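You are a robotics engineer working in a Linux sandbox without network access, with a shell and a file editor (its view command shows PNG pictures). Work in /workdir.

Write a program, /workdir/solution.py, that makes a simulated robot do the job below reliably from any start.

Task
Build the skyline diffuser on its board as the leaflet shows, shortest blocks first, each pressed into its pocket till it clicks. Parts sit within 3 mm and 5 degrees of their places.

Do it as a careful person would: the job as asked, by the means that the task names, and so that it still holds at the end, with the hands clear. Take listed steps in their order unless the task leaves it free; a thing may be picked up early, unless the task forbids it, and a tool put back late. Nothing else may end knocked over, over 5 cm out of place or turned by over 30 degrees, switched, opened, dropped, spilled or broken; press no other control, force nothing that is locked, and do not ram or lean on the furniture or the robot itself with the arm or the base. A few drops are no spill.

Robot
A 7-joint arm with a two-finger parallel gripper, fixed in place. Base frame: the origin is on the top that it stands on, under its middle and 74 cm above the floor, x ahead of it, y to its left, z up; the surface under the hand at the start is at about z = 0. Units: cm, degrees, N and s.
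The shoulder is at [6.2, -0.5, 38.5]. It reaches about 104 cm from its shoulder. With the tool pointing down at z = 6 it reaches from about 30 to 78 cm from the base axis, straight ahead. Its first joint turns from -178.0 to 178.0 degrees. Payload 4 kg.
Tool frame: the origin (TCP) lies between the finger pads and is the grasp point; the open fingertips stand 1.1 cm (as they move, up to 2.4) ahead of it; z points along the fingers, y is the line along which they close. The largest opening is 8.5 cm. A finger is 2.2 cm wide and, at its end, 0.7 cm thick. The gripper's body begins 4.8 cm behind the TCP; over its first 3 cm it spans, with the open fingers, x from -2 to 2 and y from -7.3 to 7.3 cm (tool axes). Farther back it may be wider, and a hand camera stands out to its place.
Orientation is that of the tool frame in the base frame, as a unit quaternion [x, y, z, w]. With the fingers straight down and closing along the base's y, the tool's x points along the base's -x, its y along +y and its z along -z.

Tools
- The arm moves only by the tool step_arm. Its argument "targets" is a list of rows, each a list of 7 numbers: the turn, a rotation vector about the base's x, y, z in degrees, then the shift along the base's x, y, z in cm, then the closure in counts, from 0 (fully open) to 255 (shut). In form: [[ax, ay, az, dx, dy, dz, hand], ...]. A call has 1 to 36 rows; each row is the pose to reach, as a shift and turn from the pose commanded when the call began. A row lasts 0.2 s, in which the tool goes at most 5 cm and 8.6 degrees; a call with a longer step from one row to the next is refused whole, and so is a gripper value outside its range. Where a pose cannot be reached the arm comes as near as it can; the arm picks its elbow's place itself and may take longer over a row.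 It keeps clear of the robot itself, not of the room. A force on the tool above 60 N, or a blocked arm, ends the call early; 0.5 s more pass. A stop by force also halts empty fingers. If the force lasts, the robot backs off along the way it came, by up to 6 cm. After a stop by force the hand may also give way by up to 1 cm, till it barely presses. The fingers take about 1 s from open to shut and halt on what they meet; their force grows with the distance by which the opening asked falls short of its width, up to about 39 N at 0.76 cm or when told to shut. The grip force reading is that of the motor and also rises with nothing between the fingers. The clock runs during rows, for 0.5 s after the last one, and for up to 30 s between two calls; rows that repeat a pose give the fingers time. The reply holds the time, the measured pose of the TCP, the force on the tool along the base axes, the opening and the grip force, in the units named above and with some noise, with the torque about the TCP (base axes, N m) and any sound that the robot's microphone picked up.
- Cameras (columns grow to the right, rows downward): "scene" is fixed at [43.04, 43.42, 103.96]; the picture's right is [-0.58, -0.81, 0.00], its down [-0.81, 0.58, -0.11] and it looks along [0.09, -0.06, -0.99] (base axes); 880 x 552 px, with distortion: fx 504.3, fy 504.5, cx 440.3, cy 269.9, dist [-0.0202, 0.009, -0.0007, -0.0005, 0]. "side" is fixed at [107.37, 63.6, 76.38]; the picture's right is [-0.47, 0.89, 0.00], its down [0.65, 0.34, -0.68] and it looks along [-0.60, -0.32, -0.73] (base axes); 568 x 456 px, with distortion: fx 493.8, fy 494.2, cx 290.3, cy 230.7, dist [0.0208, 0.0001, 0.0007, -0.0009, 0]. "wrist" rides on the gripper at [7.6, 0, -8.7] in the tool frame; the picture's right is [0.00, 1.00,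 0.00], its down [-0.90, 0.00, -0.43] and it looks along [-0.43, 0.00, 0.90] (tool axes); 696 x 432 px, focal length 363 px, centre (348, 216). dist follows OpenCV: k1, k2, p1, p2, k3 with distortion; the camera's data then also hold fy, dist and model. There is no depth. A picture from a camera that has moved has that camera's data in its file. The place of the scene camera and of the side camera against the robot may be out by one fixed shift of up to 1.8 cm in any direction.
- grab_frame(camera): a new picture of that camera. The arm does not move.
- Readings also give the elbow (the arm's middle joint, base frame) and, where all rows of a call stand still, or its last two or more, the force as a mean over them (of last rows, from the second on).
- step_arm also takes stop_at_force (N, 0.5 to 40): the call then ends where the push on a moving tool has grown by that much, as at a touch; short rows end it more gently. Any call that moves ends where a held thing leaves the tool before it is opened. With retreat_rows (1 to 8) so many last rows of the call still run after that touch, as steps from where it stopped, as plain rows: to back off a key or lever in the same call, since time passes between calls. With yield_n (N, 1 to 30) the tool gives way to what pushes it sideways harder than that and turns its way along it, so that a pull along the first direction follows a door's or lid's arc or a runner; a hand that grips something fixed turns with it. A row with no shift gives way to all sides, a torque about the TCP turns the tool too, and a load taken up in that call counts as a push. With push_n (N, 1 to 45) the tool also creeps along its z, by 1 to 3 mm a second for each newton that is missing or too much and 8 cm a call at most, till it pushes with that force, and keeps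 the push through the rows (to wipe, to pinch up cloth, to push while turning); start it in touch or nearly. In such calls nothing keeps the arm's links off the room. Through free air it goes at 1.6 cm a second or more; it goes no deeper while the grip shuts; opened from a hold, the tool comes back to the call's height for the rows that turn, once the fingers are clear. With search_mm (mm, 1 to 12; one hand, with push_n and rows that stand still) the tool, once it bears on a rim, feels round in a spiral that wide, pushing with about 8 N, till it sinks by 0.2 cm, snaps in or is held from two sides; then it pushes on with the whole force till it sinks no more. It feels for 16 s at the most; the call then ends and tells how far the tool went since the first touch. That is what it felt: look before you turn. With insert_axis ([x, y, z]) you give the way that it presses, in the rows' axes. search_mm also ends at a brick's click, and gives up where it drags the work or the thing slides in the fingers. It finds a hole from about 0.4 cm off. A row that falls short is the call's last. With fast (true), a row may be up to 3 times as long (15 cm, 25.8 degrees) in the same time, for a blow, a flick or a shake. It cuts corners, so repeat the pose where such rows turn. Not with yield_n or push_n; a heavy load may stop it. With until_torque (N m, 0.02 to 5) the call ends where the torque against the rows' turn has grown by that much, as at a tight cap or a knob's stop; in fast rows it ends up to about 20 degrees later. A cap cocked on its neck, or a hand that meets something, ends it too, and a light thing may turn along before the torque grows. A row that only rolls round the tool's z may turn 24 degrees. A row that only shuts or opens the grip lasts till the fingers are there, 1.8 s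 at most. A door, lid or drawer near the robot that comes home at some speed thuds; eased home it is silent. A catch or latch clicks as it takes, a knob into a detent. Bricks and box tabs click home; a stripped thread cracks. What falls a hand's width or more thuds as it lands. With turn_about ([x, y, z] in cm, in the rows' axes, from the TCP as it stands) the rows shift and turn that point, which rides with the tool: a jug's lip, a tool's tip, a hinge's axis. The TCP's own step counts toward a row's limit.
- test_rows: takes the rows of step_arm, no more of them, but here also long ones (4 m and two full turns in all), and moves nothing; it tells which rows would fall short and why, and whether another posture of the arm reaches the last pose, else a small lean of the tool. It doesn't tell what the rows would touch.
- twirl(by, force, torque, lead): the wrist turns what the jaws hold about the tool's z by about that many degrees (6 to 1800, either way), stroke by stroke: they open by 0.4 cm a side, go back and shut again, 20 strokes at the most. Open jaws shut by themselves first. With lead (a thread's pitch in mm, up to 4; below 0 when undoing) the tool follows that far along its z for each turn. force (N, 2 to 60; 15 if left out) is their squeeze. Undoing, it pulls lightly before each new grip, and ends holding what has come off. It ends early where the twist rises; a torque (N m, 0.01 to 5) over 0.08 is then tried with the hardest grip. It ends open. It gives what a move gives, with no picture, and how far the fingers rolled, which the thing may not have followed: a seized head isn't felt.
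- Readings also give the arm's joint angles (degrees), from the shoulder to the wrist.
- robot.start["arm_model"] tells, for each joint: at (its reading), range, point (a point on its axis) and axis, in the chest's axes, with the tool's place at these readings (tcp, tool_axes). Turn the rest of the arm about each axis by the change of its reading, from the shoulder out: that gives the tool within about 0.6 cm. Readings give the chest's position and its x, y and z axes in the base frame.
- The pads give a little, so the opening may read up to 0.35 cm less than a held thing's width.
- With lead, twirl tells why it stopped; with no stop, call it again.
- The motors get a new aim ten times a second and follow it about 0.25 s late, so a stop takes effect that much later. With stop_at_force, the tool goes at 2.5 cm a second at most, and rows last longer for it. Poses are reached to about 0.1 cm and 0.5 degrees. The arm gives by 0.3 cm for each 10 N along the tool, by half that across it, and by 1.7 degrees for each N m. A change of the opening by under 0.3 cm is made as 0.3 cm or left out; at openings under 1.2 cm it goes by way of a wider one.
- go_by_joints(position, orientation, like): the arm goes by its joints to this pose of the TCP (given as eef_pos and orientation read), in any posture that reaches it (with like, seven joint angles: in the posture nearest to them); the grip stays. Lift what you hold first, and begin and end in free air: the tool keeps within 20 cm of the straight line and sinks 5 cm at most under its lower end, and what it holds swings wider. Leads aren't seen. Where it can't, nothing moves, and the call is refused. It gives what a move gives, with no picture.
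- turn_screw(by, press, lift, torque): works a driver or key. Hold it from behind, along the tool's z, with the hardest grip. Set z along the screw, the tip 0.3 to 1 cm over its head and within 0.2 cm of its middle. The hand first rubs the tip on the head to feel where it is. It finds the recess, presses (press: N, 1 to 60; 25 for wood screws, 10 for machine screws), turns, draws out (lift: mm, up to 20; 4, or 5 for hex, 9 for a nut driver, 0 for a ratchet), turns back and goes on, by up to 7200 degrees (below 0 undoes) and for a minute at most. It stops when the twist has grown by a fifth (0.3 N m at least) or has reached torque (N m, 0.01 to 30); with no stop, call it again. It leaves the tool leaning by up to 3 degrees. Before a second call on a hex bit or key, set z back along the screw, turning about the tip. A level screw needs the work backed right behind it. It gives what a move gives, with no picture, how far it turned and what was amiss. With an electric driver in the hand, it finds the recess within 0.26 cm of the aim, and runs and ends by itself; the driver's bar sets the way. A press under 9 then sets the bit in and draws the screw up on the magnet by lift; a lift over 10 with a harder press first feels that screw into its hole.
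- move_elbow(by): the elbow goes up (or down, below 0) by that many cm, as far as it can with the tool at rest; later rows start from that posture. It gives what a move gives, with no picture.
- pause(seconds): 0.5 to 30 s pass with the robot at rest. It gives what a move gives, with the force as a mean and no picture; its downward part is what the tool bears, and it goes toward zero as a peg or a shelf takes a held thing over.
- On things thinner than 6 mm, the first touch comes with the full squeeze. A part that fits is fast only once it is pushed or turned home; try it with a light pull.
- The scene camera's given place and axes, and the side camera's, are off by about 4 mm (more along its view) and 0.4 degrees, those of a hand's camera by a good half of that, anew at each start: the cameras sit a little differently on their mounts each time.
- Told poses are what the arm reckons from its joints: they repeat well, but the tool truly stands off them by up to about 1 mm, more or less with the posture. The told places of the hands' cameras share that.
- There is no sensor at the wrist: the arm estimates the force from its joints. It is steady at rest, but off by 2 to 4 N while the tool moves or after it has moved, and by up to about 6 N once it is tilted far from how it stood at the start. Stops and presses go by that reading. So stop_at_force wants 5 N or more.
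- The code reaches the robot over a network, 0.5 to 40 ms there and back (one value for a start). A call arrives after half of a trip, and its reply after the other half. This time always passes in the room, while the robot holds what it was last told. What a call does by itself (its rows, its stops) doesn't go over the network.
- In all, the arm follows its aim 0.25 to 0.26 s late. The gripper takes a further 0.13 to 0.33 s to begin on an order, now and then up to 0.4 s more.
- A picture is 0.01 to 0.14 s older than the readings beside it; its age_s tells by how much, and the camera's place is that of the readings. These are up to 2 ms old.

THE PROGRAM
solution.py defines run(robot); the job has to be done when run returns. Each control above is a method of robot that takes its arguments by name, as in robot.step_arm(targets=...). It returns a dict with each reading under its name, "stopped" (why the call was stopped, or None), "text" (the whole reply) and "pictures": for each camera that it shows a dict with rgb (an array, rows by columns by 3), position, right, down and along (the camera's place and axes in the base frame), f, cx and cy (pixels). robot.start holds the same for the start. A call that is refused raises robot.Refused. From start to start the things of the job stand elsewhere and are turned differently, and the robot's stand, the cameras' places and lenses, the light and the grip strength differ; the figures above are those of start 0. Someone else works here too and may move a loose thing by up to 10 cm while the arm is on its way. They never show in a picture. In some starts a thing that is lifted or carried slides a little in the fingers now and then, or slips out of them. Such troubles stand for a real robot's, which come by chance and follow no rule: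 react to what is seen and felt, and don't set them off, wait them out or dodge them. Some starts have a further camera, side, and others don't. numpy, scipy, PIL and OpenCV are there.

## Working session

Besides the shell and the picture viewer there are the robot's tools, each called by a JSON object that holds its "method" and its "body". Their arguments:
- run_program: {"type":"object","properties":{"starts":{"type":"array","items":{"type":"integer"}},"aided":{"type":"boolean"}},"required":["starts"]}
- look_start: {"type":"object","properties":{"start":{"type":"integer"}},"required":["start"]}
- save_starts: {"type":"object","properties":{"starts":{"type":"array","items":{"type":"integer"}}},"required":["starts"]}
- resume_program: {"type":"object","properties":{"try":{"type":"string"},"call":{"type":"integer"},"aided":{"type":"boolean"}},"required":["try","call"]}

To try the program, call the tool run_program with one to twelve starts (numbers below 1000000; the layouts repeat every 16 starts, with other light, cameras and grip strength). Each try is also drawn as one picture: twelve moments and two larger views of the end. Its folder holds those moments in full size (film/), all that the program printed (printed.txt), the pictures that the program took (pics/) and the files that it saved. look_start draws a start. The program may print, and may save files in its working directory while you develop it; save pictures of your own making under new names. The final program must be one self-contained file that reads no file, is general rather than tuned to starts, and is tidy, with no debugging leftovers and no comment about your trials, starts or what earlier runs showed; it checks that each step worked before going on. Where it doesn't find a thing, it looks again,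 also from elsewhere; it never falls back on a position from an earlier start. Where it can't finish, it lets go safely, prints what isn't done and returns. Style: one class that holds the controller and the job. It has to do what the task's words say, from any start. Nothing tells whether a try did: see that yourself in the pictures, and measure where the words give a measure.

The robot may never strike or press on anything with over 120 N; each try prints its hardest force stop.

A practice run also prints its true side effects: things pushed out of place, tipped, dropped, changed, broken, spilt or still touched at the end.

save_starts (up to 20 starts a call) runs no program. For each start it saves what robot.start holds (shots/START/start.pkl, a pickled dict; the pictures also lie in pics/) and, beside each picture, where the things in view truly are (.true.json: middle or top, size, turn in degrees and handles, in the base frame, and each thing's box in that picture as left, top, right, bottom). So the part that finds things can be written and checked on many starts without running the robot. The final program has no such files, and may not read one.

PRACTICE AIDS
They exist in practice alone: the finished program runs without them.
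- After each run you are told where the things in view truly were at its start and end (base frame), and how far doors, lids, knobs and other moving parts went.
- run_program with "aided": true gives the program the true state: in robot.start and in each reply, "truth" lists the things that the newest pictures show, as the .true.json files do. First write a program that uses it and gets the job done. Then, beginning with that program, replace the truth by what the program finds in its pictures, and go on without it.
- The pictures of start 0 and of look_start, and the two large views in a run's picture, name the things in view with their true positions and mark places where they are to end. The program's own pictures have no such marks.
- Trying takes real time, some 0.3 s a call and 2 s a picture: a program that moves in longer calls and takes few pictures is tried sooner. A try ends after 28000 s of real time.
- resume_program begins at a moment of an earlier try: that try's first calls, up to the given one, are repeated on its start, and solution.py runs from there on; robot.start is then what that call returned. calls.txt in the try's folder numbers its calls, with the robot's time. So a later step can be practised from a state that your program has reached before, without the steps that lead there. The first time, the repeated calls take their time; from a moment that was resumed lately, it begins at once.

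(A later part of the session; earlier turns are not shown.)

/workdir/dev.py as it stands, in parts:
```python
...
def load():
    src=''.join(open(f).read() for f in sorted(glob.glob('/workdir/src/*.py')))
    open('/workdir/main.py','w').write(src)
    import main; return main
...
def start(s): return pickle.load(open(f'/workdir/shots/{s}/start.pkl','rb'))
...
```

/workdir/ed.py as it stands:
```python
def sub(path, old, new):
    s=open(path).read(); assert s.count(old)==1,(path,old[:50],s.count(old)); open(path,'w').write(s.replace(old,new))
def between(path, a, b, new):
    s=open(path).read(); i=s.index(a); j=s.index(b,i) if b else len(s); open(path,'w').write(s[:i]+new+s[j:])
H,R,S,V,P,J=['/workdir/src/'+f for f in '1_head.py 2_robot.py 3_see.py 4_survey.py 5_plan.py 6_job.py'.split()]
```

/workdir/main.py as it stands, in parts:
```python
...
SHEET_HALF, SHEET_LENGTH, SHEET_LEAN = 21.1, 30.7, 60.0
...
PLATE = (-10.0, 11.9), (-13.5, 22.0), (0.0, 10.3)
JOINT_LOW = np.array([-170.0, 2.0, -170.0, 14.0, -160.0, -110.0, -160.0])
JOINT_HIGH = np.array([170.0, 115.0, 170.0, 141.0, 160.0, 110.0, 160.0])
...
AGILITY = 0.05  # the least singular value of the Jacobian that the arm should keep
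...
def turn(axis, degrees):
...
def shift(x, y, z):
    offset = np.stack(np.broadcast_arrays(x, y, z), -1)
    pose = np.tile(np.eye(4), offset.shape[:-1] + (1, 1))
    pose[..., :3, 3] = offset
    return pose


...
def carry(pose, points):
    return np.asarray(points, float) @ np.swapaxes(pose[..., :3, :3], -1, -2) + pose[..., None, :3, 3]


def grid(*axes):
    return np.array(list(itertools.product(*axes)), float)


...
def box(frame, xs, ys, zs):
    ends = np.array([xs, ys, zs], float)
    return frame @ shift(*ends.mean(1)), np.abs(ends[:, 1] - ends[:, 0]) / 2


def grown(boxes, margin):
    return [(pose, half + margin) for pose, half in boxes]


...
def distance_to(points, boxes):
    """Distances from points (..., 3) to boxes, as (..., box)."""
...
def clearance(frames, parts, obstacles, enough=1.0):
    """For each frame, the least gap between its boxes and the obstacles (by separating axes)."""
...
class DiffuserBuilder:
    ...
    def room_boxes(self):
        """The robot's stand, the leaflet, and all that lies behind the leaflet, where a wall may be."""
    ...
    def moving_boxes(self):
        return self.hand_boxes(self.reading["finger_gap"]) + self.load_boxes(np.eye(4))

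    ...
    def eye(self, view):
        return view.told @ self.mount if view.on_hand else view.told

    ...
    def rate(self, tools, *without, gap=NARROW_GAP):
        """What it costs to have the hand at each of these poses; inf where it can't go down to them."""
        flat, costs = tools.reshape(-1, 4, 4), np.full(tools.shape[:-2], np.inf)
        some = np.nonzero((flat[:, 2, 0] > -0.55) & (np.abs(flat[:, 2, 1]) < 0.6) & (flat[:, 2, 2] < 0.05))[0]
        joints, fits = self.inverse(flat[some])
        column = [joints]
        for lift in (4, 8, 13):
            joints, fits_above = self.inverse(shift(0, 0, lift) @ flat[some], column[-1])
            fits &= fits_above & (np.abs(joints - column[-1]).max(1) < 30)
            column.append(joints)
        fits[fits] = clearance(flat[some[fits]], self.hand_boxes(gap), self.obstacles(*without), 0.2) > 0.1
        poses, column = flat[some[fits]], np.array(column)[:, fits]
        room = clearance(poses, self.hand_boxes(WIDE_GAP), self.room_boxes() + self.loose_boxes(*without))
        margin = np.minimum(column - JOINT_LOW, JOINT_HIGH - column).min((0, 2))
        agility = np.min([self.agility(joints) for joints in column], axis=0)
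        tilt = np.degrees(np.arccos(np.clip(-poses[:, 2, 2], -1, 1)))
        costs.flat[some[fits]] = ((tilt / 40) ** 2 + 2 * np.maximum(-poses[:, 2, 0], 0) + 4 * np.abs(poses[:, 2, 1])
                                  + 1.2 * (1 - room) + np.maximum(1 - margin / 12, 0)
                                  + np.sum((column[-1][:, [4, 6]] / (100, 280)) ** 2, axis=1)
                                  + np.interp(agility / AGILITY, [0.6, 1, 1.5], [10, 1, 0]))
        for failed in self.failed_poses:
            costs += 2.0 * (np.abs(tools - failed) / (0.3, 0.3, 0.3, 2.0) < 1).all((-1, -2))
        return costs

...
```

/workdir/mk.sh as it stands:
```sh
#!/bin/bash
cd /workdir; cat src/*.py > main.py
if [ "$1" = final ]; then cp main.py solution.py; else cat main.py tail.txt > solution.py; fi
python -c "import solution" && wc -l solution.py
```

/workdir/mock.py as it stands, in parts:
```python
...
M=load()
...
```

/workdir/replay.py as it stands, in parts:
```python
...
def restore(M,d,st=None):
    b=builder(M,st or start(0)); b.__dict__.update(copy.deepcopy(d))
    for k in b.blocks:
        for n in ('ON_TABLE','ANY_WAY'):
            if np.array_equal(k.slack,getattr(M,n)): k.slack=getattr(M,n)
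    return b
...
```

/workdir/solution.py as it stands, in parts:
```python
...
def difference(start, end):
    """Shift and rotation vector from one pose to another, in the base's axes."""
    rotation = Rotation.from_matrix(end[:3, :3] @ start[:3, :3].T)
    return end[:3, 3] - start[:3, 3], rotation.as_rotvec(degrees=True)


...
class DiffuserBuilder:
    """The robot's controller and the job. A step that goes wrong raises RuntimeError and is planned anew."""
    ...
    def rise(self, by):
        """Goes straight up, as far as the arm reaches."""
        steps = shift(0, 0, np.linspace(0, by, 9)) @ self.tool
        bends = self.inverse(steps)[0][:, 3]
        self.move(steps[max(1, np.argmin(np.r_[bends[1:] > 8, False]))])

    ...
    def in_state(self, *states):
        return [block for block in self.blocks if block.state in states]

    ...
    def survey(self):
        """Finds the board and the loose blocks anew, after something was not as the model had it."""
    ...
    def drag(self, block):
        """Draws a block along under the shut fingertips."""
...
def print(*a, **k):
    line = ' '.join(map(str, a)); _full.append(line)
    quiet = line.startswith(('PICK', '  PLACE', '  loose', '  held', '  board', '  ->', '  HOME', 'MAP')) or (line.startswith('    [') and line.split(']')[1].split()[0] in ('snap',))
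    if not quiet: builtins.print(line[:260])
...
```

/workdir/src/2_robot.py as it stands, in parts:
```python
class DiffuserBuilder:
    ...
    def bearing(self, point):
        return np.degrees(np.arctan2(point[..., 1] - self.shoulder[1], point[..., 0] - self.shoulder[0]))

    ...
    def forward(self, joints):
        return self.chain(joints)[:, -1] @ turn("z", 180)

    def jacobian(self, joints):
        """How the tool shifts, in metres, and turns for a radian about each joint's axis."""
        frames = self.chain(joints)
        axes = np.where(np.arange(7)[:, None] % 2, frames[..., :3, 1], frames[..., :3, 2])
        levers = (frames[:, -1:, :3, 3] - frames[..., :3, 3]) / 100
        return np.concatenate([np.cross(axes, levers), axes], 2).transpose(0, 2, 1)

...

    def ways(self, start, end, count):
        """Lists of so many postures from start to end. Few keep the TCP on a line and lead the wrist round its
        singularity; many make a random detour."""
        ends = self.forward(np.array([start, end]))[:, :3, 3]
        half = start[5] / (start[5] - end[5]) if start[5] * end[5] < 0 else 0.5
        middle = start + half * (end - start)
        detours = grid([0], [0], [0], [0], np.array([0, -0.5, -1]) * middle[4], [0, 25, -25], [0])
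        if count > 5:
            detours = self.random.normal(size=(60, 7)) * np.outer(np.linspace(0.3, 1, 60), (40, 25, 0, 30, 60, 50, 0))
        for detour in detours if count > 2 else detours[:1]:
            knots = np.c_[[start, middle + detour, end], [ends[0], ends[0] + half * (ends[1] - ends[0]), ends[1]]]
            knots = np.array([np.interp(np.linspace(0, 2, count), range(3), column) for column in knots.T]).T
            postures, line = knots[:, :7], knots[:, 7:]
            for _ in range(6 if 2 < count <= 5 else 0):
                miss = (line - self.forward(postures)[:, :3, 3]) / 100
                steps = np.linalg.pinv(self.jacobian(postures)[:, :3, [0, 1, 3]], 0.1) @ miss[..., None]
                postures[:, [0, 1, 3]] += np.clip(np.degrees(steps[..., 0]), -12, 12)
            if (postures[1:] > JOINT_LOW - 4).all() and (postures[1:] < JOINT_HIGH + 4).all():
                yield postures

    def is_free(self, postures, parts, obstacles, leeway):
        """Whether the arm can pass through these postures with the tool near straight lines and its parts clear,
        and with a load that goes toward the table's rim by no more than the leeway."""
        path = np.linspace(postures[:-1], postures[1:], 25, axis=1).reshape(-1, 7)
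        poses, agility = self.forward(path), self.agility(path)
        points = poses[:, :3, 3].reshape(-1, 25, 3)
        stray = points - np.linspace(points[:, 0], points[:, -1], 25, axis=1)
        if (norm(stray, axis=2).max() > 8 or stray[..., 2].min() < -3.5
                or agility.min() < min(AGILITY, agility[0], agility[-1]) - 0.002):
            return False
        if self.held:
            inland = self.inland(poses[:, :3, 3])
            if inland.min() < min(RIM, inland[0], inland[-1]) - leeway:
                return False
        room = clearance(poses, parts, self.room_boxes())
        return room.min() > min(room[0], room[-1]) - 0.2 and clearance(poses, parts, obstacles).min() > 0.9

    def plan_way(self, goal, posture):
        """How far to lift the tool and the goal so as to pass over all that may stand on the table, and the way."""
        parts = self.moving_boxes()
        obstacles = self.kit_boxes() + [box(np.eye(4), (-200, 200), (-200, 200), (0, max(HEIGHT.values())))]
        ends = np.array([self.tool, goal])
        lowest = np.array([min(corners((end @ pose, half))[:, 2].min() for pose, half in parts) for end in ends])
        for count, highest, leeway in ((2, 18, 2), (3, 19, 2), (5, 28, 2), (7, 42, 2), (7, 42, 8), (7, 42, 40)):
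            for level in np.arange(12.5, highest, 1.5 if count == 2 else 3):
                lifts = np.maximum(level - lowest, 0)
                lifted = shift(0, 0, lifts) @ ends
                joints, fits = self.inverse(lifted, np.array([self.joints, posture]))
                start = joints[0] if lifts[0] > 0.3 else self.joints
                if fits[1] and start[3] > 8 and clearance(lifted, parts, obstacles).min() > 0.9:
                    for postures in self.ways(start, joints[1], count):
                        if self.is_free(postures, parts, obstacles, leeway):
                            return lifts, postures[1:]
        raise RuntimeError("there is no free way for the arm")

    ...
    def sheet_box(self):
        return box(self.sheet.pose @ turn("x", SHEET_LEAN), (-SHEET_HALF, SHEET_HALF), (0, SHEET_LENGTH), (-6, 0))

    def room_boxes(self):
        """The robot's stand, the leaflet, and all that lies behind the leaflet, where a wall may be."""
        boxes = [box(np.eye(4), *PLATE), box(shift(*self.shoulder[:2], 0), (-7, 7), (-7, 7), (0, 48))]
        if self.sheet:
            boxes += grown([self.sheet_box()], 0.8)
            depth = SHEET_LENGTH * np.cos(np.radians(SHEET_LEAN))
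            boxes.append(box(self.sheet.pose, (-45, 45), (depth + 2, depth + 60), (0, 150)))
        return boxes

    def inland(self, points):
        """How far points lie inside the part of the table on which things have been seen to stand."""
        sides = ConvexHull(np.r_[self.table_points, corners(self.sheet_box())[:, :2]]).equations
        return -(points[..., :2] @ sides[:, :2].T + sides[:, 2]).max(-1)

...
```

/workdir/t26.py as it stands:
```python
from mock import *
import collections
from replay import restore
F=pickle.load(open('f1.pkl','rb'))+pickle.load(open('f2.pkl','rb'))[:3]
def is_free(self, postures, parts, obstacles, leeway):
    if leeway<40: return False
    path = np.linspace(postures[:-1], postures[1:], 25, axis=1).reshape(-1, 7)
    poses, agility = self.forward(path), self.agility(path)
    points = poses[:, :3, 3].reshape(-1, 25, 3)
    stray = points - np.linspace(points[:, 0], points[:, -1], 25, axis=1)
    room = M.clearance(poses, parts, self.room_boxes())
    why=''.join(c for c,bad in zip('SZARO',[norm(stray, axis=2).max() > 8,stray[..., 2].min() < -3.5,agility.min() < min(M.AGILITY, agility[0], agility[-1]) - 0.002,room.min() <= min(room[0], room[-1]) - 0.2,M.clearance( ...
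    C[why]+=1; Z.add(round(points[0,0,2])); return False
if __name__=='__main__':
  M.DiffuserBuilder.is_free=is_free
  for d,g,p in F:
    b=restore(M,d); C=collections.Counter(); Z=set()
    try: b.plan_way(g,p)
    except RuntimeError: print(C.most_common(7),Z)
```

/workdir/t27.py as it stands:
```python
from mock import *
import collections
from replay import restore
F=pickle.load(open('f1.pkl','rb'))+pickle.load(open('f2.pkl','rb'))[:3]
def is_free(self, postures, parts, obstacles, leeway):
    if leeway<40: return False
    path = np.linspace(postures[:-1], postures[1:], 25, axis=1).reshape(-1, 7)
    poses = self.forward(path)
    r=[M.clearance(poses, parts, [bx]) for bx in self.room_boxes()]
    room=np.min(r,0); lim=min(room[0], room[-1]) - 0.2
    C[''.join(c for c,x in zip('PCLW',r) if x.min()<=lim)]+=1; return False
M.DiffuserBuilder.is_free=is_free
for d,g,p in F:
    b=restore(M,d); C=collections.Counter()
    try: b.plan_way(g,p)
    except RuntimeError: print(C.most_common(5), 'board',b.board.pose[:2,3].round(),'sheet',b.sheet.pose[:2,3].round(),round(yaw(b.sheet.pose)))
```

```bash
cd /workdir; cat > e.py <<'E'
from ed import *
between(R,"    def ways(self","    def is_free",'''    def ways(self, start, end, count):
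        """Lists of so many postures from start to end. Few keep the TCP on a line and lead the wrist round its
        singularity; many make a random detour, on which the arm swings aside before and after the wrist turns."""
        ends = self.forward(np.array([start, end]))[:, :3, 3]
        half = start[5] / (start[5] - end[5]) if start[5] * end[5] < 0 else 0.5
        middle = start + half * (end - start)
        detours = grid([0], [0], [0], [0], np.array([0, -0.5, -1]) * middle[4], [0, 25, -25], [0])
        if count > 5:
            detours = self.random.normal(size=(60, 7)) * np.outer(np.linspace(0.3, 1, 60), (40, 25, 0, 30, 60, 50, 0))
        for detour in detours if count > 2 else detours[:1]:
            knots = np.c_[[start, middle + detour, end], [ends[0], ends[0] + half * (ends[1] - ends[0]), ends[1]]]
            knots = np.array([np.interp(np.linspace(0, 2, count), range(3), column) for column in knots.T]).T
            postures, line = knots[:, :7], knots[:, 7:]
            if count > 7:
                arm = np.r_[self.bearing(self.board.pose[:3, 3]), 25, 0, 100] + detour[:4]
                share = np.interp(range(count), [0, 2, count - 3, count - 1], [0, 1, 1, 0])[:, None]
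                postures[:, :4] += share * (arm - postures[:, :4])
                postures[:, 4:] = np.array([np.interp(range(count), [2, count // 2, count - 3], column) for column in np.array([start, middle + detour, end]).T[4:]]).T
            for _ in range(6 if 2 < count <= 5 else 0):
                miss = (line - self.forward(postures)[:, :3, 3]) / 100
                steps = np.linalg.pinv(self.jacobian(postures)[:, :3, [0, 1, 3]], 0.1) @ miss[..., None]
                postures[:, [0, 1, 3]] += np.clip(np.degrees(steps[..., 0]), -12, 12)
            if (postures[1:] > JOINT_LOW - 4).all() and (postures[1:] < JOINT_HIGH + 4).all():
                yield postures

''')
sub(R,"(7, 42, 2), (7, 42, 8), (7, 42, 40)):","(7, 42, 2), (11, 42, 6), (11, 42, 40)):")
E
cp src/2_robot.py /tmp/2_robot.bak; python e.py; cat > t28.py <<'E'
from mock import *
from replay import restore
F=pickle.load(open('f1.pkl','rb'))+pickle.load(open('f2.pkl','rb'))[:3]
for d,g,p in F:
    b=restore(M,d); t=time.time()
    try:
        l,P=b.plan_way(g,p); print(len(P),l.round(),round(time.time()-t,1),b.forward(P)[:,:3,3].round().astype(int).tolist())
    except RuntimeError: print('none',time.time()-t)
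E
python t28.py
```

```text
6 [22. 27.] 0.4 [[38, -27, 25], [43, -25, 24], [47, -19, 26], [44, -26, 28], [38, -28, 29], [30, -26, 29]]
none 3.320539712905884
none 3.38881516456604
none 3.0219147205352783
none 3.56286883354187
none 3.499729871749878
```

```bash
cd /workdir; python t26.py; python t27.py; cat > t29.py <<'E'
from mock import *
from replay import restore
F=pickle.load(open('f1.pkl','rb'))+pickle.load(open('f2.pkl','rb'))[:3]
for d,g,p in F:
    b=restore(M,d); q=np.array([b.joints,p]); T=b.forward(q)
    print([[round(M.clearance(t[None],b.moving_boxes(),[bx],30)[0],1) for bx in b.room_boxes()] for t in T], (T[:,:3,3]-b.links[2]*T[:,:3,2]).round().tolist(), b.links)
E
python t29.py
```

```text
[('AR', 130), ('R', 96), ('RO', 26), ('ARO', 13), ('SAR', 11), ('SZAR', 10), ('SR', 5)] {33, 36, 39, 42, 15, 30}
[('AR', 210), ('R', 166), ('RO', 46), ('ARO', 25), ('SZAR', 12), ('SAR', 9), ('SR', 6)] {32, 35, 38, 20, 23, 26, 29}
[('AR', 325), ('R', 99), ('RO', 47), ('ARO', 46), ('SAR', 13), ('SZAR', 10), ('SARO', 5)] {42, 36, 39}
[('AR', 352), ('R', 68), ('ARO', 55), ('RO', 48), ('ZAR', 9), ('SZAR', 5), ('ZR', 3)] {33, 36, 39, 42, 15, 18, 21, 24, 27, 30}
[('R', 229), ('AR', 172), ('RO', 102), ('ARO', 29), ('ZAR', 12), ('SZAR', 5), ('ZR', 3)] {33, 36, 39, 42, 24, 27, 30}
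[('AR', 318), ('R', 117), ('RO', 57), ('ARO', 46), ('ZAR', 6), ('SZAR', 2), ('ZARO', 2)] {33, 36, 39, 42, 30}
[('W', 233), ('LW', 57), ('C', 13), ('', 9), ('CW', 4)] board [62.  0.] sheet [ 64. -24.] 172
[('W', 377), ('LW', 91), ('C', 5), ('CW', 5), ('PC', 4)] board [ 44. -37.] sheet [ 27. -51.] 136
[('W', 400), ('LW', 115), ('CW', 34), ('PCW', 7), ('C', 4)] board [ 44. -37.] sheet [ 27. -51.] 136
[('W', 425), ('LW', 88), ('CW', 26), ('PCW', 5), ('CLW', 1)] board [61. -8.] sheet [ 62. -23.] 177
[('W', 463), ('LW', 66), ('CW', 19), ('PCW', 7), ('CLW', 2)] board [61. -8.] sheet [ 62. -23.] 177
[('W', 434), ('LW', 77), ('CW', 29), ('PCW', 7), ('PCLW', 3)] board [61. -8.] sheet [ 62. -23.] 177
[[np.float64(10.4), np.float64(13.5), np.float64(2.2), np.float64(3.9)], [np.float64(6.4), np.float64(11.6), np.float64(8.4), np.float64(2.3)]] [[33.0, -26.0, 38.0], [3.0, -26.0, 18.0]] [42.08 31.44 30.95]
[[np.float64(14.0), np.float64(13.3), np.float64(7.4), np.float64(4.9)], [np.float64(11.2), np.float64(16.7), np.float64(2.8), np.float64(7.7)]] [[-21.0, -18.0, 36.0], [3.0, -32.0, 35.0]] [42.08 31.44 30.95]
[[np.float64(27.9), np.float64(19.3), np.float64(11.0), np.float64(8.4)], [np.float64(4.9), np.float64(13.1), np.float64(6.5), np.float64(4.9)]] [[14.0, -38.0, 64.0], [-21.0, -17.0, 18.0]] [42.08 31.44 30.95]
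[[np.float64(8.4), np.float64(7.3), np.float64(16.5), np.float64(28.1)], [np.float64(2.0), np.float64(5.2), np.float64(13.8), np.float64(1.3)]] [[34.0, 6.0, 34.0], [9.0, -36.0, 18.0]] [42.09 31.44 30.95]
[[np.float64(11.2), np.float64(4.3), np.float64(19.3), np.float64(1.3)], [np.float64(18.4), np.float64(18.0), np.float64(3.1), np.float64(6.7)]] [[11.0, -33.0, 40.0], [32.0, -23.0, 33.0]] [42.09 31.44 30.95]
[[np.float64(17.2), np.float64(4.3), np.float64(21.4), np.float64(1.3)], [np.float64(30.0), np.float64(20.1), np.float64(24.2), np.float64(23.1)]] [[11.0, -33.0, 46.0], [39.0, -9.0, 68.0]] [42.09 31.44 30.95]
```

```bash
cd /workdir; cp /tmp/2_robot.bak src/2_robot.py; cat > e.py <<'E'
from ed import *
between(R,"    def room_boxes","    def inland",'''    def wall_boxes(self):
        """All that lies behind the leaflet, where a wall may run at a slight angle to it."""
        depth = SHEET_LENGTH * np.cos(np.radians(SHEET_LEAN)) + 3
        return [box(self.sheet.pose @ turn("z", angle), (-90, 90), (depth, depth + 60), (0, 150)) for angle in (-6, 6)]

    def room_boxes(self):
        """The robot's stand, the leaflet and the wall."""
        stand = [box(np.eye(4), *PLATE), box(shift(*self.shoulder[:2], 0), (-7, 7), (-7, 7), (0, 48))]
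        return stand + grown([self.sheet_box()], 0.8) + self.wall_boxes() if self.sheet else stand

''')
sub(P,"""        costs.flat[some[fits]] = (""","""        to_wall = distance_to(carry(poses, [(0, 0, -self.links[2])])[:, 0], self.wall_boxes()).min(1)
        costs.flat[some[fits]] = (""")
sub(P,"""np.interp(agility / AGILITY, [0.6, 1, 1.5], [10, 1, 0]))""","""np.interp(agility / AGILITY, [0.6, 1, 1.5], [10, 1, 0])
                                  + np.interp(to_wall, [8, 16], [6, 0]))""")
E
python e.py; cat > short.sh <<'E'
cat $* | sed -E 's/ [ytrb](0|8|15|23)?\/*(>[0-9]+)?( |$)/ /g; s/ [ytrb](0|8|15|23)?\/*(>[0-9]+)?( |$)/ /g; s/ [ytrb](0|8|15|23)?\/*(>[0-9]+)?( |$)/ /g; s/\///g; s/ [ytrb]0~[0-9]>0//g'
E
(python mock.py 0 '[0]' > a.txt ) &  python mock.py 3 '[1]' > b.txt; wait; bash short.sh a.txt; awk '{print $1,$3,$4, gsub(/>T/,""), gsub(/DRAG/,""), substr($0,match($0,/[(\[]/)?RSTART:9999)}' b.txt
```

```text
0 0 15 15s  y38>Tu38@10 t0>Tl0@10 t30~2>Tu60@10 t8>Tl8@7 t30~2>Tu60@10 b8>8  
1 0 15 10s  y15~4~4>15 t23~6~2>23 r15>Tl15@23 r23~2>Tu68@25  
2 0 15 12s  y30>Tu30@8 r23>Tl23@5 r60~2>Tu30@27 b0~6>Tu90@22  
3 0 15 5s  t0>Tu0@21 r23>23  
4 0 15 5s  y23~4~2>23 b8>Tu8@8 r8>8  
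5 0 15 16s  t8>Tl8@19 t23>Tu68@16 t23>Tl23@19 t30~4>Tu60@16 r30>Tu30@22  
6 0 15 10s  y38~4~4>Tu38@16 t60~6~6>Tu30@17 b  
7 0 15 21s  y68~4~6>Tu68@1 t8>Tl8@3 t60~4~6>Tu30@16 b0>Tu0@11 t30~6>Tu60@15 r23~4>Tu68@15 b23~6>Tu68@17  
8 0 15 6s  b0>Tu0@11 b  
9 0 15 4s  r0>Tu0@27 r23>23  
10 0 15 5s  r0>0 b8>Tu8@9  
11 0 15 8s  b8>Tu8@7 b0>Tu0@7 b0>0  
12 0 15 5s  r0>0 b60~2~4>Tu30@22  
13 0 15 2s  r0>0  
14 0 15 6s  t60>Tu30@21 r38~2>Tu38@13  
15 0 15 17s  b15>Tu15@19 t0>Tl0@11 t30~4>Tu60@27 t0>Tl0@24 t23~6>Tu68@18 b  
0 15 26s 9 0 
1 15 16s 7 0 
2 15 20s 6 0 
3 15 19s 8 1 
4 15 13s 4 0 
5 15 31s 13 0 
6 15 19s 6 1 
7 15 18s 7 0 
8 15 19s 7 0 
9 15 12s 5 1 
10 15 7s 2 0 
11 15 11s 4 1 
12 15 23s 8 1 
13 15 12s 4 1 
14 15 20s 9 0 
15 15 23s 8 0 
```

```bash
cd /workdir; ./mk.sh; cat >> solution.py <<'E'

def _work(s):
    for n in range(3):
        B=[k for k in s.in_state('loose') if k.pose[2,2]<.5] if n<2 else [k for k in s.in_state('loose') if k.colour=='yellow']
        k=B[n%len(B)]; before=k.pose.copy()
        try: s.drag(k)
        except s.troubles as e: print('ERR',e); s.rise(6)
        s.survey()
        a=min([o for o in s.in_state('loose') if o.colour==k.colour],key=lambda o:norm(o.pose[:3,3]-before[:3,3]))
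        print('MOVED',np.r_[difference(before,a.pose)])
DiffuserBuilder.work=_work
E
```

```text
1572 solution.py
```

{"method": "run_program", "body": {"starts": [39], "aided": true}}

```text
start 39: the program ran to its end; ended at 210 s after 96 calls; force stops 0; side effects: none; picture: runs/013_start39/film.png
truly, at the start (base frame, cm): diffuser board middle [32.2, -39.9, 2.2], turned 135.0 degrees; yellow block middle [32.8, -16.1, 1.8], turned 148.0 degrees; yellow block middle [60.0, -46.2, 1.8], turned 161.0 degrees; yellow block middle [24.6, -13.9, 1.8], turned 110.0 degrees; yellow block middle [33.8, -58.9, 1.8], turned 146.0 degrees; teal block middle [44.6, -47.8, 3.0], turned 111.0 degrees; teal block middle [10.5, -23.0, 1.9], turned 37.0 degrees; teal block middle [14.0, -38.1, 1.9], turned -39.0 degrees; red block middle [49.9, -42.8, 1.9], turned -67.0 degrees; red block middle [39.5, -53.2, 4.3], turned 137.0 degrees; red block middle [41.1, -25.3, 4.3], turned 107.0 degrees; red block middle [42.6, -63.1, 4.3], turned 125.0 degrees; black block middle [27.9, -20.7, 5.5], turned 142.0 degrees; black block middle [52.4, -55.8, 5.5], turned 141.0 degrees; black block middle [21.0, -31.9, 1.9], turned 20.0 degrees; black block middle [6.4, -30.4, 5.5], turned 110.0 degrees
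truly, at the end (base frame, cm): diffuser board middle [32.2, -39.9, 2.2], turned 135.0 degrees; yellow block middle [35.0, -16.2, 1.8], turned 147.0 degrees; yellow block middle [60.0, -46.2, 1.8], turned 161.0 degrees; yellow block middle [24.6, -13.9, 1.8], turned 110.0 degrees; yellow block middle [33.8, -58.9, 1.8], turned 146.0 degrees; teal block middle [44.6, -47.8, 3.0], turned 111.0 degrees; teal block middle [10.5, -23.0, 1.9], turned 37.0 degrees; teal block middle [14.0, -38.1, 1.9], turned -39.0 degrees; red block middle [53.0, -37.5, 1.9], turned -67.0 degrees; red block middle [39.5, -53.2, 4.3], turned 137.0 degrees; red block middle [41.1, -25.3, 4.3], turned 107.0 degrees; red block middle [42.6, -63.1, 4.3], turned 125.0 degrees; black block middle [27.9, -20.7, 5.5], turned 142.0 degrees; black block middle [52.4, -55.8, 5.5], turned 141.0 degrees; black block middle [18.6, -30.7, 1.9], turned 20.0 degrees; black block middle [6.4, -30.4, 5.5], turned 110.0 degrees
BOARD [ 32.29 -39.81] [ 0.32  0.11  0.17 -0.22 -0.36 -0.12] 1.0 6 t 40.4
STOCK 15 views 6 cpu 5 [('b', [26.2, -29.9, 1.9], 0.0), ('r', [51.6, -46.7, 1.9], -0.0), ('t', [12.9, -21.0, 1.9], 0.0), ('t', [16.4, -40.0, 1.9], 0.0)] t 40.4
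DRAG black [ 26.19 -29.89   1.87] 0 [-2.6  1.5  0. ] 20
    [27]   F=[6.8, -1.4, 19.8]  z=6.19
INSPECT yellow [ 59.8  -46.26   3.83] 0 48
STOCK 15 views 6 cpu 4 [('b', [23.8, -28.7, 1.9], 0.0), ('r', [51.7, -46.7, 1.9], -0.0), ('t', [13.0, -21.1, 1.9], 0.0), ('t', [16.4, -39.9, 1.9], 0.0)] t 109.8
MOVED [-2.35  1.17  0.02  0.   -0.01 -0.18]
DRAG red [ 51.69 -46.67   1.91] 0 [3.  5.2 0. ] 48
INSPECT black [ 35.81 -31.74   7.3 ] 0 76
STOCK 15 views 6 cpu 5 [('b', [23.9, -28.7, 1.9], -0.0), ('r', [54.8, -41.3, 1.9], 0.0), ('t', [13.0, -21.1, 1.9], 0.0), ('t', [16.4, -40.0, 1.9], 0.0)] t 171.9
MOVED [ 3.12  5.33 -0.    0.01 -0.    0.7 ]
DRAG yellow [ 32.83 -16.06   0.  ] 0 [3. 0. 0.] 76
STOCK 15 views 3 cpu 3 [('b', [23.9, -28.7, 1.9], -0.0), ('r', [54.8, -41.4, 1.9], 0.0), ('t', [13.0, -21.1, 1.9], 0.0), ('t', [16.4, -40.0, 1.9], 0.0)] t 204.4
MOVED [ 2.2  -0.13  0.   -0.    0.   -0.81]
Not done: no block has clicked home in row 1, column 1; row 1, column 2; row 1, column 3; row 1, column 4; row 2, column 1; row 2, column 2; row 2, column 4; row 3, column 1; row 3, column 2; row 3, column 3; row 3, column 4; row 4, column 1; row 4, column 2; 
END t 209.8 calls 96 seated 0
```

```bash
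cd /workdir; ./mk.sh
```

```text
1572 solution.py
```

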